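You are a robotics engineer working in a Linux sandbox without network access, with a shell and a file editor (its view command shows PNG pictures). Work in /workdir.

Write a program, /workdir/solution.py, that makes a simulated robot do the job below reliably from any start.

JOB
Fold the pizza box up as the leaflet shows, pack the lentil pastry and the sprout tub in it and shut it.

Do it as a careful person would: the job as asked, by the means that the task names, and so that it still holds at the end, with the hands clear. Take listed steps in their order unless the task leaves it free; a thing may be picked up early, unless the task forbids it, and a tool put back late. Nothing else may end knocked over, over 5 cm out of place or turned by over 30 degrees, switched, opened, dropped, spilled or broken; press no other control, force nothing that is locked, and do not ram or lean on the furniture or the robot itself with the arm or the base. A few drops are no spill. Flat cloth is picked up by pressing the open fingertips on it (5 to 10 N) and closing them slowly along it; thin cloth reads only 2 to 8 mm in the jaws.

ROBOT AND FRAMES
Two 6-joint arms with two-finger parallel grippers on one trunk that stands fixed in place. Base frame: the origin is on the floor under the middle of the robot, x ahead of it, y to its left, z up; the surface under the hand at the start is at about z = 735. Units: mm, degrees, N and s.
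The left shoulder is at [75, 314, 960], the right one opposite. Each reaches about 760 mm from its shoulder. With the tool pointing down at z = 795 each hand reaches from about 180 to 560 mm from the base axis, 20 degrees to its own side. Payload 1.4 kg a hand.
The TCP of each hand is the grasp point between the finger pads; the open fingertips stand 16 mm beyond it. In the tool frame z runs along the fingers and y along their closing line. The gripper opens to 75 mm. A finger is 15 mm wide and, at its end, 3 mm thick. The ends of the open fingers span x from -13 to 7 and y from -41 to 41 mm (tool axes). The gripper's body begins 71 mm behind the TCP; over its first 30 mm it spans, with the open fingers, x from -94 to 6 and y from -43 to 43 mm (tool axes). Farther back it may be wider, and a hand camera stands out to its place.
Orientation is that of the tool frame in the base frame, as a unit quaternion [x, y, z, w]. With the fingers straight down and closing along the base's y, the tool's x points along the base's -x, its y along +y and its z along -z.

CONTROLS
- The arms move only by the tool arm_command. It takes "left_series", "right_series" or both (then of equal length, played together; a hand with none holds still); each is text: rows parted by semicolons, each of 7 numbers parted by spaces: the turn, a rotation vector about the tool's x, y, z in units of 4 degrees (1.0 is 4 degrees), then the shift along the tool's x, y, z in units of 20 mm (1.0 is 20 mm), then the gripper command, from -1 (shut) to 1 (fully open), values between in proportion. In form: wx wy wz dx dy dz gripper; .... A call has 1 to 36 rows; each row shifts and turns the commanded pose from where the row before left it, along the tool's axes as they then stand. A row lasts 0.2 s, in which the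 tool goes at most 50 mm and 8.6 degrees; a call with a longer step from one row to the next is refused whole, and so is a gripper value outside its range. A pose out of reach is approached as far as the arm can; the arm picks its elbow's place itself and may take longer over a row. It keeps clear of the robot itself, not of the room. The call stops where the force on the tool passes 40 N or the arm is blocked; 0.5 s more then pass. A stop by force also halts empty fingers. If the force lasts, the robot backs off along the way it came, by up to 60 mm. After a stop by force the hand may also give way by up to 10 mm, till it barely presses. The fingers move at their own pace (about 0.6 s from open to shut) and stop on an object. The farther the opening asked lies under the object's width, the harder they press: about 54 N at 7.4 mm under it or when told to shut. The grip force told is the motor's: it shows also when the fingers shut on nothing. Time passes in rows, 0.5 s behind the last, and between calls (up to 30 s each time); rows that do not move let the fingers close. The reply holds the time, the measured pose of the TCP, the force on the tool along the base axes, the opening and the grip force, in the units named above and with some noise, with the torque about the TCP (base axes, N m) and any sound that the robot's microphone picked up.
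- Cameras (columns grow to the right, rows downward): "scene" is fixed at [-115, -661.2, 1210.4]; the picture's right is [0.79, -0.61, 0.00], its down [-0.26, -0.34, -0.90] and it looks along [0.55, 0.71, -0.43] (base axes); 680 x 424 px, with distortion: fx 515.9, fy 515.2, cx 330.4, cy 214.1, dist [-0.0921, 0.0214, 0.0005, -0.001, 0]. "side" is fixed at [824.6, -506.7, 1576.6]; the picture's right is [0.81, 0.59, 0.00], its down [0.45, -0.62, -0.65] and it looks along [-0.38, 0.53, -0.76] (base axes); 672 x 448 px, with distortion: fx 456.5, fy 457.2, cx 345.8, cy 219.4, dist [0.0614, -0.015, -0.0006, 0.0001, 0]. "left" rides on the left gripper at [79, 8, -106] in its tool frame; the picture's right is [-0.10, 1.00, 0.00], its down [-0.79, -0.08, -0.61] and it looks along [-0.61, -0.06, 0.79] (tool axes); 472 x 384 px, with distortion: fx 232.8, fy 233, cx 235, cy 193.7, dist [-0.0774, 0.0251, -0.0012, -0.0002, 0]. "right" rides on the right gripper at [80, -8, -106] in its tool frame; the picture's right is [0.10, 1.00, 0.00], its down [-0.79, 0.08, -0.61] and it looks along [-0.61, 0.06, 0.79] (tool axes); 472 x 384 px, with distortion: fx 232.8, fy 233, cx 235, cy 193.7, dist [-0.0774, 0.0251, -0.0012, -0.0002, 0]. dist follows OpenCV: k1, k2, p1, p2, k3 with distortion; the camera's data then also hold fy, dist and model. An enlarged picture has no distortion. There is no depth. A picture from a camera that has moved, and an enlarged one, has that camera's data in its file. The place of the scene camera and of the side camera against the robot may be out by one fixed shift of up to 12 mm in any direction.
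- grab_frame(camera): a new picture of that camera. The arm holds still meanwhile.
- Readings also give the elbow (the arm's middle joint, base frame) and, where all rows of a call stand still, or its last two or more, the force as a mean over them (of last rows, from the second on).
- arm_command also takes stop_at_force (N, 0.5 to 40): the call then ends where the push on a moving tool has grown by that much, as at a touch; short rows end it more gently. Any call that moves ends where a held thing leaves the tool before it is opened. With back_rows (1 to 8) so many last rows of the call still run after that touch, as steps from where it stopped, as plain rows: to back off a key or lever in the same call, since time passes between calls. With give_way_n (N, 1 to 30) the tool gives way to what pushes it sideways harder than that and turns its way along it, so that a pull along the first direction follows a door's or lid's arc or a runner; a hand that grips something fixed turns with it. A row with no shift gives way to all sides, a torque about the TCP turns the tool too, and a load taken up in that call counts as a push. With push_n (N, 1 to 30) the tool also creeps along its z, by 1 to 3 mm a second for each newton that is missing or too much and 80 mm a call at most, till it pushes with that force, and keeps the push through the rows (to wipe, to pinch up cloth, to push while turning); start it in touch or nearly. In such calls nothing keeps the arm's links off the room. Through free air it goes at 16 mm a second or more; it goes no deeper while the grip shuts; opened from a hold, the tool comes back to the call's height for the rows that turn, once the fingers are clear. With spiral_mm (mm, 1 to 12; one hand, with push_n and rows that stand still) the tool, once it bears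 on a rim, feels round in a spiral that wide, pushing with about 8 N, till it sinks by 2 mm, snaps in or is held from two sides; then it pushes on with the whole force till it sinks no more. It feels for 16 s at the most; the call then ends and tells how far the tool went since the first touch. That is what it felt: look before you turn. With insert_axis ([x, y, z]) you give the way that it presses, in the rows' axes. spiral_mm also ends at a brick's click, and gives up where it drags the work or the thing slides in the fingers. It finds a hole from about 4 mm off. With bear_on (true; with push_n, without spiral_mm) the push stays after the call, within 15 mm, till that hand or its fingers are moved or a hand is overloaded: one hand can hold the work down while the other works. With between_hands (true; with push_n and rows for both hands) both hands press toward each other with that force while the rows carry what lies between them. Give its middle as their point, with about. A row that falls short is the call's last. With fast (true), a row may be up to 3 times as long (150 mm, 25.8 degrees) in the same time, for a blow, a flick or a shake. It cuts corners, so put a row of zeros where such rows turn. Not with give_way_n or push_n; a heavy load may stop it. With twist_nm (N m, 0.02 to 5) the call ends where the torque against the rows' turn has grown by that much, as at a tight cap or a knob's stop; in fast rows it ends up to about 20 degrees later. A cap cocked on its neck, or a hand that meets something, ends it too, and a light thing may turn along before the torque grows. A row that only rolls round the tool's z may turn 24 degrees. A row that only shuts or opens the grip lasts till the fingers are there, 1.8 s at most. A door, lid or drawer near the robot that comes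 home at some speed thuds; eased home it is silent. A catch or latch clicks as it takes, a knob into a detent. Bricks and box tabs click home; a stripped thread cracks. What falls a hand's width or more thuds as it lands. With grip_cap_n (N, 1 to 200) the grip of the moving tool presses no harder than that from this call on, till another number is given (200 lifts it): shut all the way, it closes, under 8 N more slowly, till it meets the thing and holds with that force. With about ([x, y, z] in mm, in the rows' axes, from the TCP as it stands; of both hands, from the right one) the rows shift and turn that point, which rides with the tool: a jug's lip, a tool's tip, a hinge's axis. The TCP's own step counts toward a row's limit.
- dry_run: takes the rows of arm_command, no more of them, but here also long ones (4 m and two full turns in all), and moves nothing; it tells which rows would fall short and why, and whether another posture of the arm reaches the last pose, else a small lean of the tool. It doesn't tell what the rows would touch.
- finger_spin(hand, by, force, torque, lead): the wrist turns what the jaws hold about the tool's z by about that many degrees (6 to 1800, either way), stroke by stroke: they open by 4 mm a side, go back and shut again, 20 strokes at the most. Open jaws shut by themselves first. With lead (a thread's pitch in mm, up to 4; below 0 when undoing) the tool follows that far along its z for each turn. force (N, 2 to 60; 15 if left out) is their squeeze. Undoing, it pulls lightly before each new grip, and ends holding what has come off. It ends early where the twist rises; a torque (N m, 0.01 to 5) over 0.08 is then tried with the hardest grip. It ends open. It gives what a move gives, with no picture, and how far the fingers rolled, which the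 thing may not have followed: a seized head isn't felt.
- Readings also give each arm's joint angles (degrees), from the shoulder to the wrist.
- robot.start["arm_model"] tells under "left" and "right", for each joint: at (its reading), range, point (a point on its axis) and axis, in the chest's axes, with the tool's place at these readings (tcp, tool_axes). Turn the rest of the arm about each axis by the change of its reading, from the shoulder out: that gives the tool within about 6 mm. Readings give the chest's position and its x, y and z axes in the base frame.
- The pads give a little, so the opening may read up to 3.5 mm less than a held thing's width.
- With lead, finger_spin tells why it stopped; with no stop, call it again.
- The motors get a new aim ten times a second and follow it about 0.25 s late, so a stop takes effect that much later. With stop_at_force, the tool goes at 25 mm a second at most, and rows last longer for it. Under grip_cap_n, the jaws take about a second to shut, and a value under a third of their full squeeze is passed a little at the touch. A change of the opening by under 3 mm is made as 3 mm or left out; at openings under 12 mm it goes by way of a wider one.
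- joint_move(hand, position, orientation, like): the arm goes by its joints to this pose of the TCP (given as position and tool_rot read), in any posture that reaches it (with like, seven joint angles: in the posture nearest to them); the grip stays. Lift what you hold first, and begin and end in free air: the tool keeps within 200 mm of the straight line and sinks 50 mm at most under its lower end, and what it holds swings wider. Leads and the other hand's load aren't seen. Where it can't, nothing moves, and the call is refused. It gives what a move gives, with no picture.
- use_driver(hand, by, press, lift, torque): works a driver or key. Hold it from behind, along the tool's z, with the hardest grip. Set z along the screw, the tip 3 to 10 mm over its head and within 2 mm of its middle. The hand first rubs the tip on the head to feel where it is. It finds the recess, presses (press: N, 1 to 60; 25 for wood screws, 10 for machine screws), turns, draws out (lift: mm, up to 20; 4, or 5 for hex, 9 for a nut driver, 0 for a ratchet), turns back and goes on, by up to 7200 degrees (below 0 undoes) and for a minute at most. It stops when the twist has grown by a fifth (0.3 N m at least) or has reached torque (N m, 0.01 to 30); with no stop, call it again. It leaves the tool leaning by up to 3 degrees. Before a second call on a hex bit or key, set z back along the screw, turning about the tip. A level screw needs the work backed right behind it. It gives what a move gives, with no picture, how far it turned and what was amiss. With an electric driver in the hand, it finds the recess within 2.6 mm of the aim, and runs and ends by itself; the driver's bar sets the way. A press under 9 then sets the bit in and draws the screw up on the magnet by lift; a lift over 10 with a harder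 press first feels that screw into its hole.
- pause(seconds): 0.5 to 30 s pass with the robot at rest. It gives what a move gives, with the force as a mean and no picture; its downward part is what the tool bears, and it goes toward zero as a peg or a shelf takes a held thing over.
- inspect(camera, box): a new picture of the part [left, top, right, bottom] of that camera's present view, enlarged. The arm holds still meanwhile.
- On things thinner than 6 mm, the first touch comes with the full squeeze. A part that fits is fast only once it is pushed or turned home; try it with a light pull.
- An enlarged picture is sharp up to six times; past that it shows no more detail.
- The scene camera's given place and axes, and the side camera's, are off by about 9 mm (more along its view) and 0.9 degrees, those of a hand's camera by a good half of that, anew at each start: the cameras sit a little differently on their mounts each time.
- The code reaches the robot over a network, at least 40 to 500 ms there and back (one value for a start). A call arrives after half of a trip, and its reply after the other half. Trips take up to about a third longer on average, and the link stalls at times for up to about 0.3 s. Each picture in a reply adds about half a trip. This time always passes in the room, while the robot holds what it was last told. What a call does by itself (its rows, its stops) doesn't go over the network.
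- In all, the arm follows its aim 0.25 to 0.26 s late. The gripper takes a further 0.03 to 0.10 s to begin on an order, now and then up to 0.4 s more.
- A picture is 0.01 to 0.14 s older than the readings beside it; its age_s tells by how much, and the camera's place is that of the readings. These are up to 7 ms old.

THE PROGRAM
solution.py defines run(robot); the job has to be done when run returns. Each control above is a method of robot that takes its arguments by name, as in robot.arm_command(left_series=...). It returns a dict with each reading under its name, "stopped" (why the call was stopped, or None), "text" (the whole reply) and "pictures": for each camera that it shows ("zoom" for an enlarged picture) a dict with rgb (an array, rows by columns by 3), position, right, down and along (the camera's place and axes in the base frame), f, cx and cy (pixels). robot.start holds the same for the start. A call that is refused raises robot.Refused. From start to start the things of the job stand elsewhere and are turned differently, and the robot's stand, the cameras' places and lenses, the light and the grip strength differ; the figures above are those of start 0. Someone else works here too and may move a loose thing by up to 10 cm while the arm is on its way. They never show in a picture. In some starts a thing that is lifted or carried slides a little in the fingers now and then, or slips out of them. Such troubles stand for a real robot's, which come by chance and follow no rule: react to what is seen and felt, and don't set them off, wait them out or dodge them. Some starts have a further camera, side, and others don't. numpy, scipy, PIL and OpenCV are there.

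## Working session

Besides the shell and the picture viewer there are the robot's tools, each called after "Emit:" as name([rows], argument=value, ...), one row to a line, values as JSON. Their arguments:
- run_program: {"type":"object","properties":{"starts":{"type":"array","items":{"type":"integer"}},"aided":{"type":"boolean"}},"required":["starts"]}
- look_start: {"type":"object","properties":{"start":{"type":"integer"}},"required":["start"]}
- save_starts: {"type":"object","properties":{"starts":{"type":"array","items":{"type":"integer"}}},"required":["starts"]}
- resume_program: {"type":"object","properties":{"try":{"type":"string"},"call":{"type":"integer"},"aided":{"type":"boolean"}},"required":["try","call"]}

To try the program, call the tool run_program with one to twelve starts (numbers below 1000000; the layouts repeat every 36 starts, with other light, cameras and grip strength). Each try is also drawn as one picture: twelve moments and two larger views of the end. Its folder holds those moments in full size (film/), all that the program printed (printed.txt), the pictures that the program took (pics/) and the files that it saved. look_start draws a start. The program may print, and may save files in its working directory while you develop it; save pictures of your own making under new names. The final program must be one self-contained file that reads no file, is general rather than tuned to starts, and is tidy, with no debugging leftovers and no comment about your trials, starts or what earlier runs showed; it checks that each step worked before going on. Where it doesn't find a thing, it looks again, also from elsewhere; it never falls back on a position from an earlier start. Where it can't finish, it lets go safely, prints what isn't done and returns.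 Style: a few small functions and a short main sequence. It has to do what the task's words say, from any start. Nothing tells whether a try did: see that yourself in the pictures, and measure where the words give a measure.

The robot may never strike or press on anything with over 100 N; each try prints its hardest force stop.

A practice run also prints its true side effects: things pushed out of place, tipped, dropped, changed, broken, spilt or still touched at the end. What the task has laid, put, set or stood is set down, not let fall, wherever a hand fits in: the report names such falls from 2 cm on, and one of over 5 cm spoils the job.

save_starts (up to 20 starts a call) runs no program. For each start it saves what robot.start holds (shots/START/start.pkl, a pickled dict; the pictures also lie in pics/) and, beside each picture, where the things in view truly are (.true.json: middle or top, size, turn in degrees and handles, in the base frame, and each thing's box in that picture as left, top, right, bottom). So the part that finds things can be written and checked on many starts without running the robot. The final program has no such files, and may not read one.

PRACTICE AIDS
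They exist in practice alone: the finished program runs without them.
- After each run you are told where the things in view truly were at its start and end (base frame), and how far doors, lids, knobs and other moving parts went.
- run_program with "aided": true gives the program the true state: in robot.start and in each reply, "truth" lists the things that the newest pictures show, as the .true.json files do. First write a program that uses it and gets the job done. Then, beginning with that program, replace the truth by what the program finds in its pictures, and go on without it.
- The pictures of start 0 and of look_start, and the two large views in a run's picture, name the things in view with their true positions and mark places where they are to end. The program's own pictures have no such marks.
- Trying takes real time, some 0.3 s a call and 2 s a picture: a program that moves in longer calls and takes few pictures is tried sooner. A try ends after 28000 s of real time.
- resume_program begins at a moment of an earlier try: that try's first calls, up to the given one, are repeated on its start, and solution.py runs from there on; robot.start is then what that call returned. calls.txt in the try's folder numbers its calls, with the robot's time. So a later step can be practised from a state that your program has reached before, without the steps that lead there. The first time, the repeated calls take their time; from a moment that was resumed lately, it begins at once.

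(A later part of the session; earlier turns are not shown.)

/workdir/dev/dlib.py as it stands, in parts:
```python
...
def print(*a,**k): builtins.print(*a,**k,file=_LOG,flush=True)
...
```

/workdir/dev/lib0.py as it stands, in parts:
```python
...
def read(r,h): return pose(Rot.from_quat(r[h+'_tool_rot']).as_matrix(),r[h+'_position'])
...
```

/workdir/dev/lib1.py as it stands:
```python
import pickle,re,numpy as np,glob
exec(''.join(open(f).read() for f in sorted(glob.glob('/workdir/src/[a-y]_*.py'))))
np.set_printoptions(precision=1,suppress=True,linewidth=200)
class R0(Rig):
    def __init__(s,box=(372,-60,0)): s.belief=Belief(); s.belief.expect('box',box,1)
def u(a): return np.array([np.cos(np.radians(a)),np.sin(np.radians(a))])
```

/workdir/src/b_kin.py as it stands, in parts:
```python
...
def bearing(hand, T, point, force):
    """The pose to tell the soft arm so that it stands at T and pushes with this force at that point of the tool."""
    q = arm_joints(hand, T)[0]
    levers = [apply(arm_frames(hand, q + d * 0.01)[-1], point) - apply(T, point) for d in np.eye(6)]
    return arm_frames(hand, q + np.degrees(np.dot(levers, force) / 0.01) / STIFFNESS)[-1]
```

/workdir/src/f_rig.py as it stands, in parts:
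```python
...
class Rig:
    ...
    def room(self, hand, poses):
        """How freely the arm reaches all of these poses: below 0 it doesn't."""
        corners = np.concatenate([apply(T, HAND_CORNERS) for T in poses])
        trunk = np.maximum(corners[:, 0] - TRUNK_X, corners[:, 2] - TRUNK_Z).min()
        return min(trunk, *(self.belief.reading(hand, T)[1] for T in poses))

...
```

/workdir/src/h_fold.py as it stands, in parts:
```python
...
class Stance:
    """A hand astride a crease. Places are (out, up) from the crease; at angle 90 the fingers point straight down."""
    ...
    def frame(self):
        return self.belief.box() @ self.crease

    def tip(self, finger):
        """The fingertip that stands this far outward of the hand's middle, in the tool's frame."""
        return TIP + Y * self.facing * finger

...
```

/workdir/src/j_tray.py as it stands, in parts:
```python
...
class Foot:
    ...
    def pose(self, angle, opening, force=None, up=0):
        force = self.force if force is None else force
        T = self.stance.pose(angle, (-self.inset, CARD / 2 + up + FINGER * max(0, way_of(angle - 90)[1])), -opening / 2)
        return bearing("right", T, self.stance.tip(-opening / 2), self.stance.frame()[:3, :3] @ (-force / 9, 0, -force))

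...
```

```bash
cd /workdir; cat > /tmp/t.py <<'E'
exec(open('/workdir/dev/lib1.py').read())
for name,xs in (('near',(372,385,400,414)),('far',(358,372,386))):
  for x in xs:
    r=R0((x,-55,0)); out=[]
    for e in (120,125,130,135):
        best=[]
        for facing in (1,-1):
          for lean in (0,15,-15):
            st=Stance(r.belief,name,'right',facing,-20,lean)
            P=[bearing('right',st.pose(a,(-57,3),-o/2),st.tip(-o/2),st.frame()[:3,:3]@(-3,0,-25)) for a,o in ((88,75),(e,50),(e,22))]
            best.append((round(r.room('right',P)),facing,lean))
        out.append((e,max(b for b in best if b[2]==0)[:2],max(best)))
    print(name,x,*out)
E
python3 /tmp/t.py
```

```text
near 372 (120, (21, 1), (32, 1, 15)) (125, (14, 1), (26, 1, 15)) (130, (6, 1), (18, 1, 15)) (135, (-7, 1), (10, 1, 15))
near 385 (120, (18, 1), (30, 1, 15)) (125, (10, 1), (22, 1, 15)) (130, (0, 1), (15, 1, 15)) (135, (-8, -1), (5, 1, 15))
near 400 (120, (14, 1), (26, 1, 15)) (125, (4, 1), (18, 1, 15)) (130, (-7, -1), (9, 1, 15)) (135, (-7, -1), (-2, -1, 15))
near 414 (120, (9, 1), (23, 1, 15)) (125, (-3, 1), (14, 1, 15)) (130, (-5, -1), (3, 1, 15)) (135, (-10, -1), (-1, -1, 15))
far 358 (120, (40, -1), (43, -1, -15)) (125, (40, -1), (40, -1, 0)) (130, (40, -1), (40, -1, 0)) (135, (40, -1), (40, -1, 0))
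far 372 (120, (37, -1), (45, -1, -15)) (125, (37, -1), (42, -1, -15)) (130, (37, -1), (38, -1, -15)) (135, (37, -1), (37, -1, 0))
far 386 (120, (35, -1), (47, -1, -15)) (125, (35, -1), (44, -1, -15)) (130, (35, -1), (41, -1, -15)) (135, (35, -1), (38, -1, -15))
```

```bash
cd /workdir && wc -l src/*.py && cat src/a_geo.py src/b_kin.py src/c_belief.py
```

```text
  118 src/a_geo.py
   56 src/b_kin.py
  100 src/c_belief.py
   53 src/d_vision.py
  116 src/e_fit.py
  192 src/f_rig.py
   31 src/g_look.py
  128 src/h_fold.py
  194 src/j_tray.py
  124 src/k_lid.py
   73 src/l_food.py
  100 src/m_main.py
 1285 total
import copy
from collections import namedtuple
from itertools import product

import cv2
import numpy as np
from scipy.spatial.transform import Rotation

X, Y, Z = np.eye(3)
DOWN = np.diag([-1.0, 1, -1])
TABLE = 735.0
HANDS = ("left", "right")
OTHER = {"left": "right", "right": "left"}


# ---------------------------------------------------------------- geometry

def unit(v):
    v = np.asarray(v, float)
    return v / np.linalg.norm(v, axis=-1, keepdims=True)


def way_of(degrees):
    return np.array([np.cos(np.radians(degrees)), np.sin(np.radians(degrees))])


def heading_of(v):
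    return np.degrees(np.arctan2(v[1], v[0]))


def turn(axis, degrees):
    return Rotation.from_rotvec(unit(axis) * np.radians(degrees)).as_matrix()


def rotvec(R):
    return np.degrees(Rotation.from_matrix(R).as_rotvec())


def from_rotvec(degrees):
    return Rotation.from_rotvec(np.radians(degrees)).as_matrix()


def pose(R=np.eye(3), p=(0, 0, 0)):
    T = np.eye(4)
    T[:3, :3], T[:3, 3] = R, p
    return T


def on_table(x, y, yaw):
    return pose(turn(Z, yaw), (x, y, TABLE))


def inv(T):
    return pose(T[:3, :3].T, -T[:3, :3].T @ T[:3, 3])


def apply(T, points):
    return np.asarray(points, float) @ T[:3, :3].T + T[:3, 3]


def about(point, R):
    return pose(R, point - R @ np.asarray(point, float))


# ---------------------------------------------------------------- the blank
# Box frame: origin under the middle of the base, x to the far side wall, y to the front wall.

CARD = 2.8
SIDE_X, END_Y, EAR_Y, WALL = 86.5, 91.5, 88.3, 48.2
WING_X, WING, LID, FLAP = 82.0, 40.0, 173.0, 39.8
NEAR, FAR = -1, 1
SIDE = {NEAR: "near", FAR: "far"}
FRONT, BACK = 1, -1
END = {FRONT: "front", BACK: "back"}


def blank_panels():
    """name -> parent, a point on its crease, the way it extends from there, its flat outline."""
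    def both(half):
        return half + [(-x, y) for x, y in half[::-1]]

    top, lid = END_Y + WALL, -END_Y - WALL
    panels = {
        "base": (None, (0, 0), Y, both([(SIDE_X, -END_Y), (SIDE_X, END_Y)])),
        "front": ("base", (0, END_Y), Y, both([(87.7, END_Y), (87.7, top)])),
        "top": ("front", (0, top), Y, both([(84.3, top), (84.3, 146.4)])),
        "inner": ("top", (0, 146.4), Y, both([(84.3, 146.4), (81.5, 191.7), (66, 191.7), (63.5, 194.3),
                                              (33, 194.3), (30.5, 191.7)])),
        "back": ("base", (0, -END_Y), -Y, both([(87.3, -END_Y), (87.3, lid)])),
        "lid": ("back", (0, lid), -Y, both([(83.3, lid), (83.3, lid - LID)])),
        "flap": ("lid", (0, lid - LID), -Y, both([(77, lid - LID), (65.5, lid - LID - FLAP)])),
    }
    for s, side in SIDE.items():
        def mirrored(outline):
            return [(s * x, y) for x, y in outline]

        edge = SIDE_X + WALL
        panels[side] = ("base", (s * SIDE_X, 0), s * X,
                        mirrored([(SIDE_X, -EAR_Y), (edge, -EAR_Y), (edge, EAR_Y), (SIDE_X, EAR_Y)]))
        for e, tip in ((FRONT, 147.2), (BACK, 142.7)):
            outline = [(132.7, EAR_Y), (132.7, tip - 20), (122.5, tip), (90.2, tip), (90.2, EAR_Y)]
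            panels[f"{side} {END[e]} ear"] = (side, (0, e * EAR_Y), e * Y, mirrored([(x, e * y) for x, y in outline]))
        panels[f"{side} wing"] = ("lid", (s * WING_X, 0), s * X, mirrored([
            (WING_X, -305.5), (122.2, -290.7), (122.2, -189.6), (114.5, -174), (106.5, -161.5), (98.5, -153),
            (89.5, -147.3), (WING_X, -146)]))
    return panels


PANELS = blank_panels()


def panel_poses(angles):
    """Where each panel's flat outline goes, in the box frame, when the creases stand at these angles."""
    poses = {"base": np.eye(4)}
    for name, (parent, point, way, _) in PANELS.items():
        if parent:
            poses[name] = poses[parent] @ about((*point, CARD / 2), turn(np.cross(way, Z), angles.get(name, 0)))
    return poses


# ---------------------------------------------------------------- the arms' geometry

LIMITS = np.array([[-148, 173], [-88, 118], [2, 175], [-88, 88], [2, 178], [-118, 118]], float)
UPPER_ARM, FOREARM, WRIST, TCP = 264.0, np.array([-60.0, 0, 245]), 74.0, np.array([44.0, 0, 166.3])
STIFFNESS = np.array([3500, 6200, 6200, 400, 280, 150])  # N mm per degree
OPEN = 75.0
MOUNT = {"left": pose(turn(Z, 95.6) @ turn(X, -37.74), (79.5, 7.8, -107.4)),
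         "right": pose(turn(Z, 84.4) @ turn(X, -37.74), (79.5, -7.8, -105.8))}


def arm_base(hand):
    sign = 1 if hand == "right" else -1
    return sign, np.array([60.0, -300 * sign, 960])


def arm_frames(hand, q):
    """The frames of the six joints and of the tool."""
    sign, base = arm_base(hand)
    links = [pose(turn(Z, sign * q[0]), base), pose(turn(Y, q[1]), 20 * X), pose(turn(Y, q[2]), UPPER_ARM * Z),
             pose(turn(Y, q[3]), FOREARM), pose(turn(X, sign * (q[4] - 90)), WRIST * Z),
             pose(turn(Z, sign * q[5])), pose(p=TCP)]
    for i in range(1, len(links)):
        links[i] = links[i - 1] @ links[i]
    return links


def arm_joints(hand, tool):
    """The joint angles for a tool pose, and the room (degrees) left to their limits: below 0 is out of reach."""
    sign, base = arm_base(hand)
    wrist = apply(tool, -TCP) - base
    heading = heading_of(wrist)
    R = turn(Z, -heading) @ tool[:3, :3]
    pitch, lean, roll = np.arctan2(R[0, 2], R[2, 2]), -np.arcsin(np.clip(R[1, 2], -1, 1)), np.arctan2(R[1, 0], R[1, 1])
    out, up = np.hypot(*wrist[:2]) - 20 - WRIST * np.sin(pitch), wrist[2] - WRIST * np.cos(pitch)
    fore = np.linalg.norm(FOREARM)
    cosine = (out ** 2 + up ** 2 - UPPER_ARM ** 2 - fore ** 2) / (2 * UPPER_ARM * fore)
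    bend = np.arccos(np.clip(cosine, -1, 1))
    shoulder = np.arctan2(out, up) - np.arctan2(fore * np.sin(bend), UPPER_ARM + fore * np.cos(bend))
    elbow = bend + np.arctan2(-FOREARM[0], FOREARM[2])
    q = np.degrees([0, shoulder, elbow, pitch % (2 * np.pi) - shoulder - elbow, sign * lean, sign * roll])
    q += [sign * heading, 0, 0, 0, 90, 0]
    stretch = (0.97 - cosine) * 100
    return q, min((q - LIMITS[:, 0]).min(), (LIMITS[:, 1] - q).min(), stretch)


def tool_pose(reply, hand):
    return pose(Rotation.from_quat(reply[hand + "_tool_rot"]).as_matrix(), reply[hand + "_position"])


def bearing(hand, T, point, force):
    """The pose to tell the soft arm so that it stands at T and pushes with this force at that point of the tool."""
    q = arm_joints(hand, T)[0]
    levers = [apply(arm_frames(hand, q + d * 0.01)[-1], point) - apply(T, point) for d in np.eye(6)]
    return arm_frames(hand, q + np.degrees(np.dot(levers, force) / 0.01) / STIFFNESS)[-1]


# ---------------------------------------------------------------- what is known, and how well

CREASES = [name for name in PANELS if name != "base"]
SLACK = np.array([1.0, 1.0, 1.0, 0.3, 0.3, 0.3])


def nudge(x):
    return pose(from_rotvec(x[3:]), x[:3])


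class Belief:
    """A Kalman filter over the box, its creases, the arms' reading errors and the cameras' mounts."""

    def __init__(self):
        spreads = {"box": [30, 30, 10], "creases": [0.05] * len(CREASES)}
        for camera in ("scene", "side"):
            spreads[camera] = [9, 9, 9, 0.8, 0.8, 0.8]
        for hand in HANDS:
            spreads[hand + " joints"] = [1.2, 1.5, 2, 3, 2, 3]
            spreads[hand + " base"] = [10, 8, 8]
            spreads[hand + " slack"] = SLACK
            spreads[hand + " mount"] = [5, 4, 5, 0.5, 0.5, 0.5]
        ends = np.cumsum([len(s) for s in spreads.values()])
        self.at = {name: np.arange(end - len(s), end) for (name, s), end in zip(spreads.items(), ends)}
        self.at.update({name: self.at["creases"][i:i + 1] for i, name in enumerate(CREASES)})
        self.x = np.zeros(ends[-1])
        self.P = np.diag(np.concatenate(list(spreads.values())) ** 2.0)

    def __getitem__(self, name):
        return self.x[self.at[name]]

    def expect(self, name, value, spread):
        """Forget what was known of this part and take it to be `value`, give or take `spread`."""
        i = self.at[name]
        self.x[i] = value
        self.P[i, :] = self.P[:, i] = 0
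        self.P[i, i] = np.square(spread)

    def loosen(self, name, spread):
        i = self.at[name]
        self.P[i, i] += np.square(spread)

    def spread(self, name):
        return np.sqrt(np.diag(self.P)[self.at[name]])

    def box(self):
        return on_table(*self["box"])

    def angle(self, crease):
        return self[crease][0]

    def angles(self):
        return dict(zip(CREASES, self["creases"]))

    def corners(self):
        """The corners of all panels in the base frame."""
        poses = panel_poses(self.angles())
        return np.concatenate([apply(self.box() @ poses[name], np.pad(panel[3], ((0, 0), (0, 1))))
                               for name, panel in PANELS.items()])

    def tool(self, hand, read):
        """Where the tool truly is when it reads like this."""
        q = arm_joints(hand, read)[0]
        T = arm_frames(hand, q + self[hand + " joints"])[-1]
        slack = self[hand + " slack"]
        return pose(from_rotvec(slack[3:]) @ T[:3, :3], T[:3, 3] + self[hand + " base"] + slack[:3])

    def reading(self, hand, tool):
        """What the tool has to read to be truly at this pose, and the room to the joints' limits there."""
        slack = self[hand + " slack"]
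        T = pose(from_rotvec(-slack[3:]) @ tool[:3, :3], tool[:3, 3] - self[hand + " base"] - slack[:3])
        q, room = arm_joints(hand, T)
        read = arm_frames(hand, q - self[hand + " joints"])[-1]
        return read, min(room, arm_joints(hand, read)[1])

    def camera(self, view):
        if view.name not in HANDS:
            return view.pose @ nudge(self[view.name])
        return self.tool(view.name, view.pose @ inv(MOUNT[view.name])) @ self.mount(view.name)

    def mount(self, hand):
        return MOUNT[hand] @ nudge(self[hand + " mount"])

    def slopes(self, f, names):
        """The slopes of f() along the named parts of the state."""
        here = f()
        J = np.zeros((len(here), len(self.x)))
        for i in np.concatenate([self.at[name] for name in names]):
            self.x[i] += 0.01
            J[:, i] = (f() - here) / 0.01
            self.x[i] -= 0.01
        return J

    def correct(self, J, miss, noise):
        K = self.P @ J.T @ np.linalg.inv(J @ self.P @ J.T + np.eye(len(miss)) * np.square(noise))
        self.x += K @ miss
        self.P -= K @ J @ self.P
        self.P = (self.P + self.P.T) / 2
```

```bash
cd /workdir && cat src/f_rig.py src/g_look.py src/h_fold.py
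```

```text
# ---------------------------------------------------------------- moving

TIP = np.array([0, 0, 16.0])
HAND_CORNERS = np.array([(0, -41, 16), (0, 41, 16), (-94, 43, -71), (-94, -43, -71), (6, 43, -71), (6, -43, -71),
                         (100, 0, -106), (-44, 0, -166), (-94, 0, -130)])
TRUNK_X, TRUNK_Z = 165, 915


class Trouble(Exception):
    """The job can't go on."""


def between(A, B, share):
    w = rotvec(B[:3, :3] @ A[:3, :3].T)
    return pose(from_rotvec(w * share) @ A[:3, :3], A[:3, 3] + (B[:3, 3] - A[:3, 3]) * share)


def gap(A, B):
    """How far apart two poses are: mm, degrees."""
    return np.linalg.norm(B[:3, 3] - A[:3, 3]), np.linalg.norm(rotvec(A[:3, :3].T @ B[:3, :3]))


def shifted(T, by):
    return pose(p=by) @ T


def tip_height(T, opening):
    """How far the lowest corner of the fingertips is above the table."""
    return apply(T, [(x, y * (opening / 2 + 3), TIP[2]) for x in (-6, 6) for y in (-1, 1)])[:, 2].min() - TABLE


def leaning(hand, yaw, out, aside=0):
    """Fingers down, then turned, and leant so that they point away from the robot and toward the other arm."""
    return turn(X, arm_base(hand)[0] * aside) @ turn(Y, -out) @ turn(Z, yaw) @ DOWN


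def tip_at(R, point):
    return pose(R, point - R @ TIP)


def looking(hand, eye, target):
    """The tool pose that has the hand's camera at the eye, with the target in the free part of its picture."""
    along = unit(target - eye)
    y = unit(np.cross(X, along))
    R = np.column_stack([np.cross(y, along), y, along]) @ turn(Y, 17)
    return pose(R, eye - R @ MOUNT[hand][:3, 3])


def in_steps(start, path, step):
    """The poses of a path, no more than `step` mm and 7 degrees apart."""
    steps = []
    for A, B in zip([start] + path, path):
        mm, degrees = gap(A, B)
        count = max(1, int(np.ceil(max(mm / step, degrees / 7))))
        steps += [between(A, B, (i + 1) / count) for i in range(count)]
    return steps


class Rig:
    """The robot, with its newest readings and the poses that its hands were last told."""

    def __init__(self, robot):
        self.robot, self.now, self.belief = robot, robot.start, Belief()
        self.aim = {hand: tool_pose(self.now, hand) for hand in HANDS}
        self.opening = {hand: min(OPEN, self.now[hand + "_opening"]) for hand in HANDS}
        self.lenses = {name: View(name, picture) for name, picture in robot.start["pictures"].items()}
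        self.busy = set()  # the hands that are at work on something
        self.top = TABLE  # how high the card may stand
        self.clicks = 0  # how many were heard
        self.home = None  # where the box is worked

    def tool(self, hand):
        """The hand's true pose in the base frame."""
        return self.belief.tool(hand, tool_pose(self.now, hand))

    def told(self, hand):
        return self.belief.tool(hand, self.aim[hand])

    def force(self, hand):
        return np.array(self.now[hand + "_force"])

    def width(self, hand):
        return self.now[hand + "_opening"]

    def room(self, hand, poses):
        """How freely the arm reaches all of these poses: below 0 it doesn't."""
        corners = np.concatenate([apply(T, HAND_CORNERS) for T in poses])
        trunk = np.maximum(corners[:, 0] - TRUNK_X, corners[:, 2] - TRUNK_Z).min()
        return min(trunk, *(self.belief.reading(hand, T)[1] for T in poses))

    def row(self, hand, T, opening):
        """The row that leads to this true pose; the hand's aim goes along."""
        read = self.belief.reading(hand, T)[0]
        D, self.aim[hand], self.opening[hand] = inv(self.aim[hand]) @ read, read, np.clip(opening, 0, OPEN)
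        numbers = *rotvec(D[:3, :3]) / 4, *D[:3, 3] / 20, 2 * self.opening[hand] / OPEN - 1
        return " ".join(f"{v:.5f}" for v in numbers)

    def play(self, tracks, step=30, **options):
        """Lead one or both hands through lists of (true pose, opening). Returns why they were stopped, or None."""
        steps = {}
        for hand, track in tracks.items():
            before = [self.told(hand)] + [T for T, _ in track]
            steps[hand] = [(U, opening) for A, (B, opening) in zip(before, track) for U in in_steps(A, [B], step)]
        count = max(map(len, steps.values()))
        for first in range(0, count, 36):
            series = {hand + "_series": ";".join(self.row(hand, *track[min(i, len(track) - 1)])
                                                 for i in range(first, min(first + 36, count)))
                      for hand, track in steps.items()}
            self.now = self.robot.arm_command(**series, **options)
            self.clicks += self.now["text"].count("click")
            if self.now["stopped"]:
                self.aim.update({hand: tool_pose(self.now, hand) for hand in tracks})
                break
        return self.now["stopped"]

    def move(self, hand, path, opening=None, **options):
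        opening = self.opening[hand] if opening is None else opening
        return self.play({hand: [(T, opening) for T in path]}, **options)

    def lead(self, hand, track, chunk):
        """Follow a track under load: after every few poses, aim past it by as much as the hand fell short."""
        past = np.zeros(3)
        for first in range(0, len(track), chunk):
            part = track[first:first + chunk]
            if "force" in (self.play({hand: [(shifted(T, past), opening) for T, opening in part]}, step=10) or ""):
                raise Trouble(f"the {hand} hand met too much resistance")
            past = np.clip(past + 0.8 * (part[-1][0] - self.tool(hand))[:3, 3], -20, 20)

    def go(self, hand, path, opening=None, step=30):
        """Move through free air and make sure that the hand arrives."""
        for _ in range(4):
            stopped = self.move(hand, path, opening, step=step)
            mm, degrees = gap(self.tool(hand), path[-1])
            if mm < 2.2 and degrees < 1.2:
                return
            path, self.aim[hand] = path[-1:], tool_pose(self.now, hand)
        if stopped or mm > 5:
            raise Trouble(f"the {hand} hand did not get where it has to go")

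    def raised(self, hand, T, height):
        """This pose, lifted till both fingertips are at the height, and drawn in as far as the arm needs."""
        T = shifted(T, Z * max(0, height - tip_height(T, OPEN)))
        tip = apply(T, TIP)
        axis = np.cross(unit((tip - arm_base(hand)[1]) * (1, 1, 0)), Z)
        leant = [about(tip, turn(axis, degrees)) @ T for degrees in sorted(range(-30, 61, 3), key=abs)]
        return next((U for U in leant if self.room(hand, [U]) > 6), T)

    def travel(self, hand, path, opening):
        """Rise, swing over by the joints to above the path's first pose, and go down along the path."""
        height = max(110, self.top - TABLE + 45)
        self.move(hand, [self.raised(hand, self.told(hand), height)])
        above = self.raised(hand, path[0], height)
        a, b = (arm_joints(hand, T)[0] for T in (self.told(hand), above))
        count = int(np.abs(b - a).max() / 6) + 1
        swing = [arm_frames(hand, a + (b - a) * i / count)[-1] for i in range(1, count + 1)]
        swing = [shifted(T, Z * max(0, TABLE + height - 10 - apply(T, HAND_CORNERS)[:, 2].min())) for T in swing]
        self.go(hand, swing + [above, path[0]], opening, step=40)
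        if path[1:]:
            self.go(hand, path[1:], step=10)

    def park(self, hand):
        """Wait in front of the shoulder, with the hand's camera on the box."""
        corners = self.belief.corners()
        eye = 280, arm_base(hand)[1][1] * 0.9, max(TABLE + 330, self.top + 190)
        T = looking(hand, np.array(eye), (corners.min(0) + corners.max(0)) / 2)
        if hand not in self.busy and gap(self.told(hand), T)[0] > 20:
            self.travel(hand, [T], OPEN)

    def let_go(self, hand):
        """Open the fingers a little and draw the hand back from its work."""
        if hand in self.busy:
            T, opening = self.tool(hand), self.opening[hand]
            if opening < self.width(hand) - 1:
                opening = self.width(hand) + 20
            back = unit(Z - T[:3, 2])
            self.play({hand: [(shifted(T, back * mm), opening) for mm in (1, 2, 4, 15, 60)]}, grip_cap_n=200)
            self.busy.remove(hand)

    def picture(self, camera, box=None):
        if box is None:
            return View(camera, self.robot.grab_frame(camera=camera)["pictures"][camera])
        return View(camera, self.robot.inspect(camera=camera, box=[int(v) for v in box])["pictures"]["zoom"])

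    def close_up(self, camera, points):
        """An enlarged picture of the part of the camera's view where these points lie."""
        lens = self.lenses[camera]
        at = self.tool(camera) @ self.belief.mount(camera) if camera in HANDS else self.belief.camera(lens)
        uv = lens.pixels(apply(inv(at), points))
        low = np.clip(uv.min(0) - 20, 0, lens.size - 60)
        return self.picture(camera, (*low, *np.clip(uv.max(0) + 20, low + 60, lens.size)))


# ---------------------------------------------------------------- looking

def survey(rig, expected=None):
    """Look at the box with every free camera; `expected` names the creases that were worked and their likely angles."""
    expected = expected or {}
    after = copy.deepcopy(rig.belief)
    for name, angle in expected.items():
        after.expect(name, angle, 0)
    corners = np.r_[rig.belief.corners(), after.corners()]
    rig.top = corners[:, 2].max()
    for hand in HANDS:
        rig.park(hand)
    views = [rig.close_up(camera, corners) for camera in rig.lenses if camera not in rig.busy]
    refit(rig, views, expected)
    rig.top = rig.belief.corners()[:, 2].max()


def calibrate(rig, hand):
    """Learn how the hand and its camera truly sit, from pictures of the blank in three postures."""
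    rig.park(OTHER[hand])
    sign, shoulder = arm_base(hand)
    tips, views = [], []
    for x, y, z, yaw, out, aside in ((-30, 40, 140, 27, 0, 0), (-20, 40, 90, -17, 16, 16), (-30, 30, 110, 73, -11, 16)):
        spot = apply(rig.belief.box(), (x, -sign * y, z))
        spot[:2] -= unit((spot - shoulder)[:2]) * max(0, np.hypot(*(spot - shoulder)[:2]) - 500)
        rig.go(hand, [rig.raised(hand, tip_at(leaning(hand, sign * yaw, out, aside), spot), 0)], OPEN)
        tips.append(rig.picture(hand, (125, 90, 345, 255)))
        views.append(rig.picture(hand))
    calibrate_fit(rig, hand, tips, views)


# ---------------------------------------------------------------- ways to take hold of the card

FINGER = 3.0  # thickness at the tip


class Stance:
    """A hand astride a crease. Places are (out, up) from the crease; at angle 90 the fingers point straight down."""

    def __init__(self, belief, name, hand, facing=1, along=0, lean=0):
        self.belief, self.hand, self.facing, self.along, self.lean = belief, hand, facing, along, lean
        parent, point, way, _ = PANELS[name]
        line = np.cross(Z, way)
        crease = pose(np.column_stack([way, line, Z]), np.array([*point, CARD / 2]) + np.abs(line) * along)
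        self.crease = panel_poses(belief.angles())[parent] @ crease

    def frame(self):
        return self.belief.box() @ self.crease

    def tip(self, finger):
        """The fingertip that stands this far outward of the hand's middle, in the tool's frame."""
        return TIP + Y * self.facing * finger

    def pose(self, angle, place, finger=0.0):
        R = turn(Y, 90 - angle) @ turn(X, -self.lean) @ np.column_stack([self.facing * Y, self.facing * X, -Z])
        return self.frame() @ pose(R, (place[0], 0, place[1]) - R @ self.tip(finger))

    def holding(self, angle, radius):
        """The pose that holds the panel by its faces, the tips this far from the crease."""
        return self.pose(angle, radius * way_of(angle))

    def spanning(self, outer, inner):
        """The pose and the opening that have the two fingertips at these places."""
        opening = np.linalg.norm(outer - inner)
        return self.pose(90 + heading_of(outer - inner), outer, opening / 2), opening


def outer_face(angle, radius, off=0):
    """A place on the outside of a panel that stands at this angle."""
    return radius * way_of(angle) + (CARD / 2 + off) * way_of(angle - 90)


def best_stance(rig, name, hand, poses, alongs=(0,), leans=(0,)):
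    """The stance in which the arm has most room for the poses that it has to take."""
    def merit(stance):
        room = rig.room(hand, poses(stance))
        return min(room, 8) + room / 20 - abs(stance.lean) / 10 - abs(stance.along - np.mean(alongs)) / 50

    return max((Stance(rig.belief, name, hand, *choice) for choice in product((1, -1), alongs, leans)), key=merit)


class Grasp:
    """A hold on a panel's faces: the fingertips at a point of the flat blank, pointing along a heading."""

    def __init__(self, belief, name, point, heading, facing):
        self.belief, self.name = belief, name
        z = np.array([*way_of(heading), 0])
        self.flat = tip_at(np.column_stack([np.cross(facing * Z, z), facing * Z, z]), (*point, CARD / 2))

    def pose(self, angles, back=0):
        """The hand's pose when the named creases stand at these angles, drawn back along the fingers by `back`."""
        panel = panel_poses({**self.belief.angles(), **angles})[self.name]
        return self.belief.box() @ panel @ self.flat @ pose(p=-Z * back)

    def path(self, first, last, count):
        first, last = ({**self.belief.angles(), **angles} for angles in (first, last))
        return [self.pose({name: first[name] + (last[name] - first[name]) * (i + 1) / count for name in first})
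                for i in range(count)]

    def room(self, rig, first, top, last):
        ends = [self.pose(first, 60), self.pose(first), self.pose(last, 80)]
        return rig.room("right", ends + self.path(first, top, 4) + self.path(top, last, 4))


def sprung_back(angle):
    """Where a crease comes to rest after it was bent this far."""
    return 0.62 * (angle - 16)


def bear_down(rig, hand, pose_for, force):
    """Press with this force; `pose_for` gives the pose to tell for a force. Returns the force to ask for."""
    asked = 0.6 * force
    for _ in range(3):
        rig.move(hand, [pose_for(asked)], step=6)
        asked += np.clip(0.8 * (force - rig.force(hand)[2]), -10, 10)
    return asked


def press(rig, hand, spots, force, lean=12, goal=None):
    """Hold the blank down with the shut fingers on one of these spots, which the arm also reaches at the goal."""
    boxes = [rig.belief.box()] + ([] if goal is None else [goal])

    def standing(spot, yaw, out, aside):
        return tip_at(leaning(hand, yaw, out, aside), (*spot, CARD))

    def cost(choice):
        spot, yaw, out, aside = choice
        room = rig.room(hand, [shifted(box @ standing(*choice), Z * z) for box in boxes for z in (-12, 50)])
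        return max(0, 8 - room) + np.hypot(out, aside - lean) / 8 + abs(yaw) / 60 + spots.index(spot)

    T = boxes[0] @ standing(*min(product(spots, (0, -45, 45), range(0, 33, 8), (lean, lean + 12)), key=cost))
    rig.park(OTHER[hand])
    rig.travel(hand, [shifted(T, Z * 45), shifted(T, Z * 6)], 0)
    rig.busy.add(hand)
    bear_down(rig, hand, lambda asked: bearing(hand, T, TIP, -Z * asked), force)


def hold_front(rig, place=None):
    """Pinch the finished front wall with the left hand, and slide the box to a place."""
    T = Stance(rig.belief, "front", "left").pose(90, (-3.4, 18))
    rig.travel("left", [shifted(T, Z * 50), T], 36)
    rig.busy.add("left")
    rig.move("left", [T, T], 0)
    if not 6 < rig.width("left") < 14:
        raise Trouble("the left hand has not got the front wall")
    if place is not None:
        rig.go("left", [on_table(*place) @ inv(rig.belief.box()) @ rig.tool("left")], step=12)
        rig.belief.expect("box", place, [3, 3, 2])
        survey(rig)


def pinch(rig, hand, T):
    """Shut the fingers on a panel."""
    rig.busy.add(hand)
    rig.move(hand, [T] * 3, 0)
    if rig.width(hand) < 0.8:
        raise Trouble(f"the {hand} hand missed the card")
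```

```bash
cd /workdir && cat src/j_tray.py src/m_main.py
```

```text
# ---------------------------------------------------------------- folding the tray
# Each action returns the angles at which it should have left the creases that it worked.

WORK = 372, -55, 0  # where both arms reach all of the box


def drag(rig, place):
    """Slide the blank under a fingertip of each hand."""
    start, goal, force = rig.belief.box(), on_table(*place), 14
    press(rig, "left", [(0, 115), (-50, 115), (-50, 170)], force, 0, goal)
    press(rig, "right", [(0, -170), (-50, -170)], force, 0, goal)
    told = {hand: inv(start) @ rig.told(hand) for hand in HANDS}
    tips = {hand: apply(inv(start) @ rig.tool(hand), TIP) for hand in HANDS}
    past = {hand: np.zeros(3) for hand in HANDS}
    way = max(np.linalg.norm(apply(goal, tip) - apply(start, tip)) for tip in tips.values())
    end = 1 + 12 / way  # the arms give this much before the blank follows
    for share in [*np.linspace(0, end, int(way / 35) + 2)[1:], end, end]:
        box = between(start, goal, share)
        rig.play({hand: [(shifted(box @ told[hand], past[hand]), 0)] for hand in HANDS}, step=8)
        for hand in HANDS:
            short = apply(box, tips[hand]) - apply(rig.tool(hand), TIP)
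            past[hand] += *(0.6 * short[:2]), (rig.force(hand)[2] - force) / 4
    rig.belief.expect("box", place, [6, 6, 3])


def bring_blank(rig, place):
    for _ in range(4):
        if (np.abs(rig.belief["box"] - place) < (14, 18, 4)).all():
            return
        attempt(rig, drag, place)
        survey(rig)
    raise Trouble("the blank would not slide within reach")


class Foot:
    """The right hand astride a side wall: its inner fingertip pins the base down, the outer one works the wall."""

    def __init__(self, rig, name, inset):
        self.inset, self.force = inset, 25

        def poses(stance):
            self.stance = stance
            return [self.pose(88, OPEN, 0, 60), self.pose(88, 68), self.pose(120, 45)]

        self.stance = best_stance(rig, name, "right", poses, alongs=(0, -20, -40))
        rig.travel("right", [self.pose(88, OPEN, 0, up) for up in (60, 5)], OPEN)
        rig.busy.add("right")
        self.force = bear_down(rig, "right", lambda asked: self.pose(88, OPEN, asked), self.force)

    def pose(self, angle, opening, force=None, up=0):
        force = self.force if force is None else force
        T = self.stance.pose(angle, (-self.inset, CARD / 2 + up + FINGER * max(0, way_of(angle - 90)[1])), -opening / 2)
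        return bearing("right", T, self.stance.tip(-opening / 2), self.stance.frame()[:3, :3] @ (-force / 9, 0, -force))

    def leaving(self, opening):
        return [(self.pose(90, opening, self.force * share), opening) for share in (1, 0.5, 0)]


def raise_wall(rig, side):
    """Squeeze a side wall toward a fingertip on the base: first its edge, tilting the hand, then its face."""
    bring_blank(rig, np.add(rig.home, (6, 0, 0)) if side == NEAR else WORK)
    name = SIDE[side]
    angle = rig.belief.angle(name)
    reach = outer_face(angle, WALL)[0]
    foot = Foot(rig, name, min(68 - reach, 57))
    span = foot.inset + reach
    if angle < 55:
        rig.move("right", [foot.pose(88, span + 3)] + [foot.pose(88, span)] * 3, span - 10, grip_cap_n=10.5)
        while foot.inset + 12 < rig.width("right") < span - 7:
            span = rig.width("right")
            rig.move("right", [foot.pose(90, span - 12)] * 3, span - 15)
        span = rig.width("right")
    if angle < 55 and span > foot.inset + 12:
        tilts = [(85, 0), (85, 0)] * int(angle < 8) + [(92, 0), (99, 1), (106, 2.5), (112, 4.5), (117, 6)]
        rig.move("right", [foot.pose(tilt, span - less) for tilt, less in tilts], span - 20)
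        width = rig.width("right")
        rig.play({"right": [(foot.pose(110, width + 6), width + 6)] + foot.leaving(min(OPEN, span + 6))})
        return {name: angle + 13}
    top, radius = (np.interp(foot.inset, (28, 45, 57), values) for values in ((132, 158, 174), (15, 23, 33)))
    inner = np.array([-foot.inset, CARD / 2])
    spans = [outer_face(a, radius) - inner for a in np.linspace(max(angle, 80), top, 9)]
    track = [(foot.pose(90 + heading_of(d), np.linalg.norm(d)), np.linalg.norm(d)) for d in spans]
    rig.play({"right": track}, step=8, grip_cap_n=14)
    rig.robot.pause(seconds=6)
    rig.play({"right": track[-2::-2] + foot.leaving(foot.inset + 15 + max(0, 50 - foot.inset))})
    return {name: sprung_back(top - 15) + 4}


def roll_ear(rig, hand, side, end):
    """Take an ear from above, by its faces, and turn it well past square."""
    name, top, radius = f"{SIDE[side]} {END[end]} ear", 162, 42
    angle = rig.belief.angle(name)
    rig.belief.expect(SIDE[side], min(90, rig.belief.angle(SIDE[side])), 3)

    def merit(choice):
        stance, first = choice
        room = rig.room(hand, [stance.holding(a, radius) for a in (first, 60, 105, top)])
        return min(8, room) - abs(abs(stance.lean) - 90) / 20 - (first - angle) / 10

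    stances = [Stance(rig.belief, name, hand, facing, side * 115.7, -side * end * lean)
               for facing in (1, -1) for lean in (60, 75, 90, 105)]
    stance, first = max(product(stances, angle + np.arange(0, 31, 10)), key=merit)
    astride, held = stance.pose(first, radius * way_of(angle)), stance.holding(first, radius)
    rig.travel(hand, [shifted(astride, Z * 40), astride], 36)
    rig.play({hand: [(astride, 20), (between(astride, held, 0.5), 8)]})
    pinch(rig, hand, held)
    rig.move(hand, [stance.holding(a, radius) for a in np.linspace(first, top, 16)])
    rig.robot.pause(seconds=5)
    rig.move(hand, [stance.holding(a, radius) for a in np.linspace(top, sprung_back(top), 8)])
    rig.let_go(hand)
    return {name: 90}


def fold_ears(rig, end):
    bring_blank(rig, WORK)
    hand, spot = ("left", (0, -220)) if end == FRONT else ("right", (0, 165))
    press(rig, OTHER[hand], [spot], 18)
    expected = {}
    for side in SIDE:
        if rig.belief.angle(f"{SIDE[side]} {END[end]} ear") < 80:
            expected.update(roll_ear(rig, hand, side, end))
    return expected


def raise_front(rig):
    """Push a fingertip against the front panel's free edge and swing it up."""
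    bring_blank(rig, WORK)
    press(rig, "right", [(0, -30)], 27, lean=20)
    stance = best_stance(rig, "front", "left", lambda s: [s.pose(90, (100, 0))])

    def edge(angle, bite):
        bend = 0.6 * min(angle, 12)
        return WALL * way_of(angle) + 6.7 * way_of(angle + bend) + (45.3 - bite) * way_of(angle + 2 * bend)

    def at(place):
        return stance.pose(90, place, -FINGER)

    rig.travel("left", [at((104, 30)), at((104, 6))], 0)
    rig.busy.add("left")
    rig.move("left", [at((104, -4))], step=4)
    rig.move("left", [at((87, up)) for up in (-4, -3, -2, -1, 0, 1, 2, 3, 4, 6, 8)])
    rig.lead("left", [(at(edge(a, 11 + a / 12) + (0, 1)), 0) for a in [*np.linspace(6, 86, 17), 86]], 6)
    rig.move("left", [at(edge(a, bite)) for a, bite in ((70, 14), (55, 10), (45, 0), (40, -15))], step=12)
    return {"front": 36, "top": 18, "inner": 3}


def crease_top(rig):
    """Take the inner wall by its faces and bend it over the front wall's top."""
    front, top, inner = (rig.belief.angle(name) for name in ("front", "top", "inner"))
    stance = Stance(rig.belief, "front", "left", lean=25)

    def at(front, top, radius=5):
        return stance.pose(front + top, WALL * way_of(front) + radius * way_of(front + top))

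    first, bent, last = (front, top + inner), (20, 118), (50, sprung_back(118))
    rig.travel("left", [at(*first, radius) for radius in (75, 40, 5)], 30)
    pinch(rig, "left", at(*first))
    rig.lead("left", [(at(*key), 0) for key in [*np.linspace(first, bent, 15), bent]], 4)
    rig.robot.pause(seconds=4)
    rig.move("left", [at(*key) for key in np.linspace(bent, last, 8)])
    rig.play({"left": [(at(*last), 20), (at(*last), 34), (at(*last, 75), 34)]})
    rig.busy.remove("left")
    return {"front": front, "top": 63, "inner": inner}


def roll_front(rig):
    """Push the front wall up with one finger and draw the inner wall down behind it with the other, till it clicks."""
    press(rig, "right", [(0, -30)], 27, lean=20)
    survey(rig)
    front0, top0, inner0 = (rig.belief.angle(name) for name in ("front", "top", "inner"))
    keys = [(77, top0, 0, 36, 29, 3), (78, 72, 3, 34, 29), (80, 80, 4, 34, 29), (82, 86, 6, 34, 29), (84, 90, 10, 34, 29),
            (84, 91, 20, 33, 28), (85, 92, 30, 33, 26), (85, 92, 40, 33, 23), (86, 92, 50, 33, 20),
            (87, 92, 60, 34, 16), (88, 92, 70, 35, 13), (89, 91, 78, 36, 11.5)]

    def jaws(stance, front, top, inner, on_inner, on_front, off=0):
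        ridge = WALL * way_of(front) + 6.7 * way_of(front + top)
        behind = ridge + outer_face(front + top + max(inner, inner0), on_inner, off)
        return stance.spanning(outer_face(front, on_front), behind)

    def track(stance):
        pushing = [(stance.pose(32, outer_face(a, 29), OPEN / 2), OPEN) for a in np.linspace(front0, 76, 4)]
        return pushing + [jaws(stance, *key) for key in keys]

    stance = best_stance(rig, "front", "left", lambda s: [T for T, _ in track(s)], leans=range(-30, 31, 10))
    under, astride = stance.pose(32, outer_face(front0, 29, 6), OPEN / 2), stance.pose(91, (-3.4, 11))
    rig.travel("left", [shifted(under @ pose(p=-Z * 60), Z * 5), under], OPEN)
    rig.busy.add("left")
    rig.lead("left", track(stance), 1)
    rig.move("left", [astride] * 2, 14)
    rig.move("left", [astride] * 2, 0)
    rig.move("left", [shifted(astride, -5 * Z)])
    return {"front": 90, "top": 85, "inner": 95}


# ---------------------------------------------------------------- the job

def attempt(rig, action, *details):
    """Do an action and take the hands off, also where it goes wrong. Returns what the action does, else None."""
    try:
        return action(rig, *details)
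    except (Trouble, rig.robot.Refused) as trouble:
        print(f"{action.__name__}: {trouble}")
        rig.aim = {hand: tool_pose(rig.now, hand) for hand in HANDS}
    finally:
        for hand in HANDS:
            rig.let_go(hand)


def until(rig, wanted, tries, action, *details):
    """Repeat an action, with a look after each go, till the creases stand at least at the wanted angles."""
    def short():
        return max(angle - rig.belief.angle(name) for name, angle in wanted.items())

    for _ in range(tries):
        if short() <= 0:
            return
        survey(rig, attempt(rig, action, *details) or wanted)
    if short() > 9:
        raise Trouble(f"the {', '.join(wanted)} would not stay folded")


def get_ready(rig):
    find_box(rig)
    for hand in HANDS:
        calibrate(rig, hand)
    survey(rig)
    rig.home = max(WORK[0], table_edge(rig) + 80), *WORK[1:]
    clear_way(rig)
    bring_blank(rig, rig.home)
    for hand in HANDS:
        calibrate(rig, hand)
    survey(rig)


def fold_sides(rig):
    for side, name in SIDE.items():
        until(rig, {name: 86}, 14, raise_wall, side)


def fold_all_ears(rig):
    for end in (BACK, FRONT):
        until(rig, {f"{name} {END[end]} ear": 80 for name in SIDE.values()}, 3, fold_ears, end)


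def fold_front(rig):
    until(rig, {"front": 28}, 5, raise_front)
    until(rig, {"top": 50}, 3, crease_top)
    for _ in range(4):
        clicks = rig.clicks
        survey(rig, attempt(rig, roll_front) or {"front": 70, "top": 65, "inner": 60})
        if rig.clicks > clicks and rig.belief.angle("front") > 80:
            return
    raise Trouble("the tabs would not click home")


def fold_lid(rig):
    until(rig, {"back": 20}, 4, raise_lid)
    for side, name in SIDE.items():
        until(rig, {name + " wing": 86}, 3, fold_wing, side)
    until(rig, {"flap": 48}, 3, fold_flap)


def pack_food(rig):
    for food in (PASTRY, TUB):
        pack(rig, food)


def shut_box(rig):
    for _ in range(4):
        until(rig, {"flap": 48}, 3, fold_flap)
        survey(rig, attempt(rig, shut) or {"back": 60, "lid": 50, "flap": 50})
        if rig.belief.angle("back") + rig.belief.angle("lid") > 176:
            return
    raise Trouble("the lid would not stay shut")


STEPS = [("bring the blank within reach", get_ready), ("fold the side walls up", fold_sides),
         ("fold the ears in", fold_all_ears), ("fold the front wall up and over", fold_front),
         ("fold the lid, its wings and its flap", fold_lid), ("pack the food", pack_food), ("shut the box", shut_box)]


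def run(robot):
    rig = Rig(robot)
    for done, (_, step) in enumerate(STEPS):
        try:
            step(rig)
        except (Trouble, robot.Refused) as trouble:
            for hand in HANDS:
                rig.let_go(hand)
            print(f"Stopped, as {trouble}. Not done: {'; '.join(text for text, _ in STEPS[done:])}.")
            return
    print("The box is folded, packed and shut.")
```

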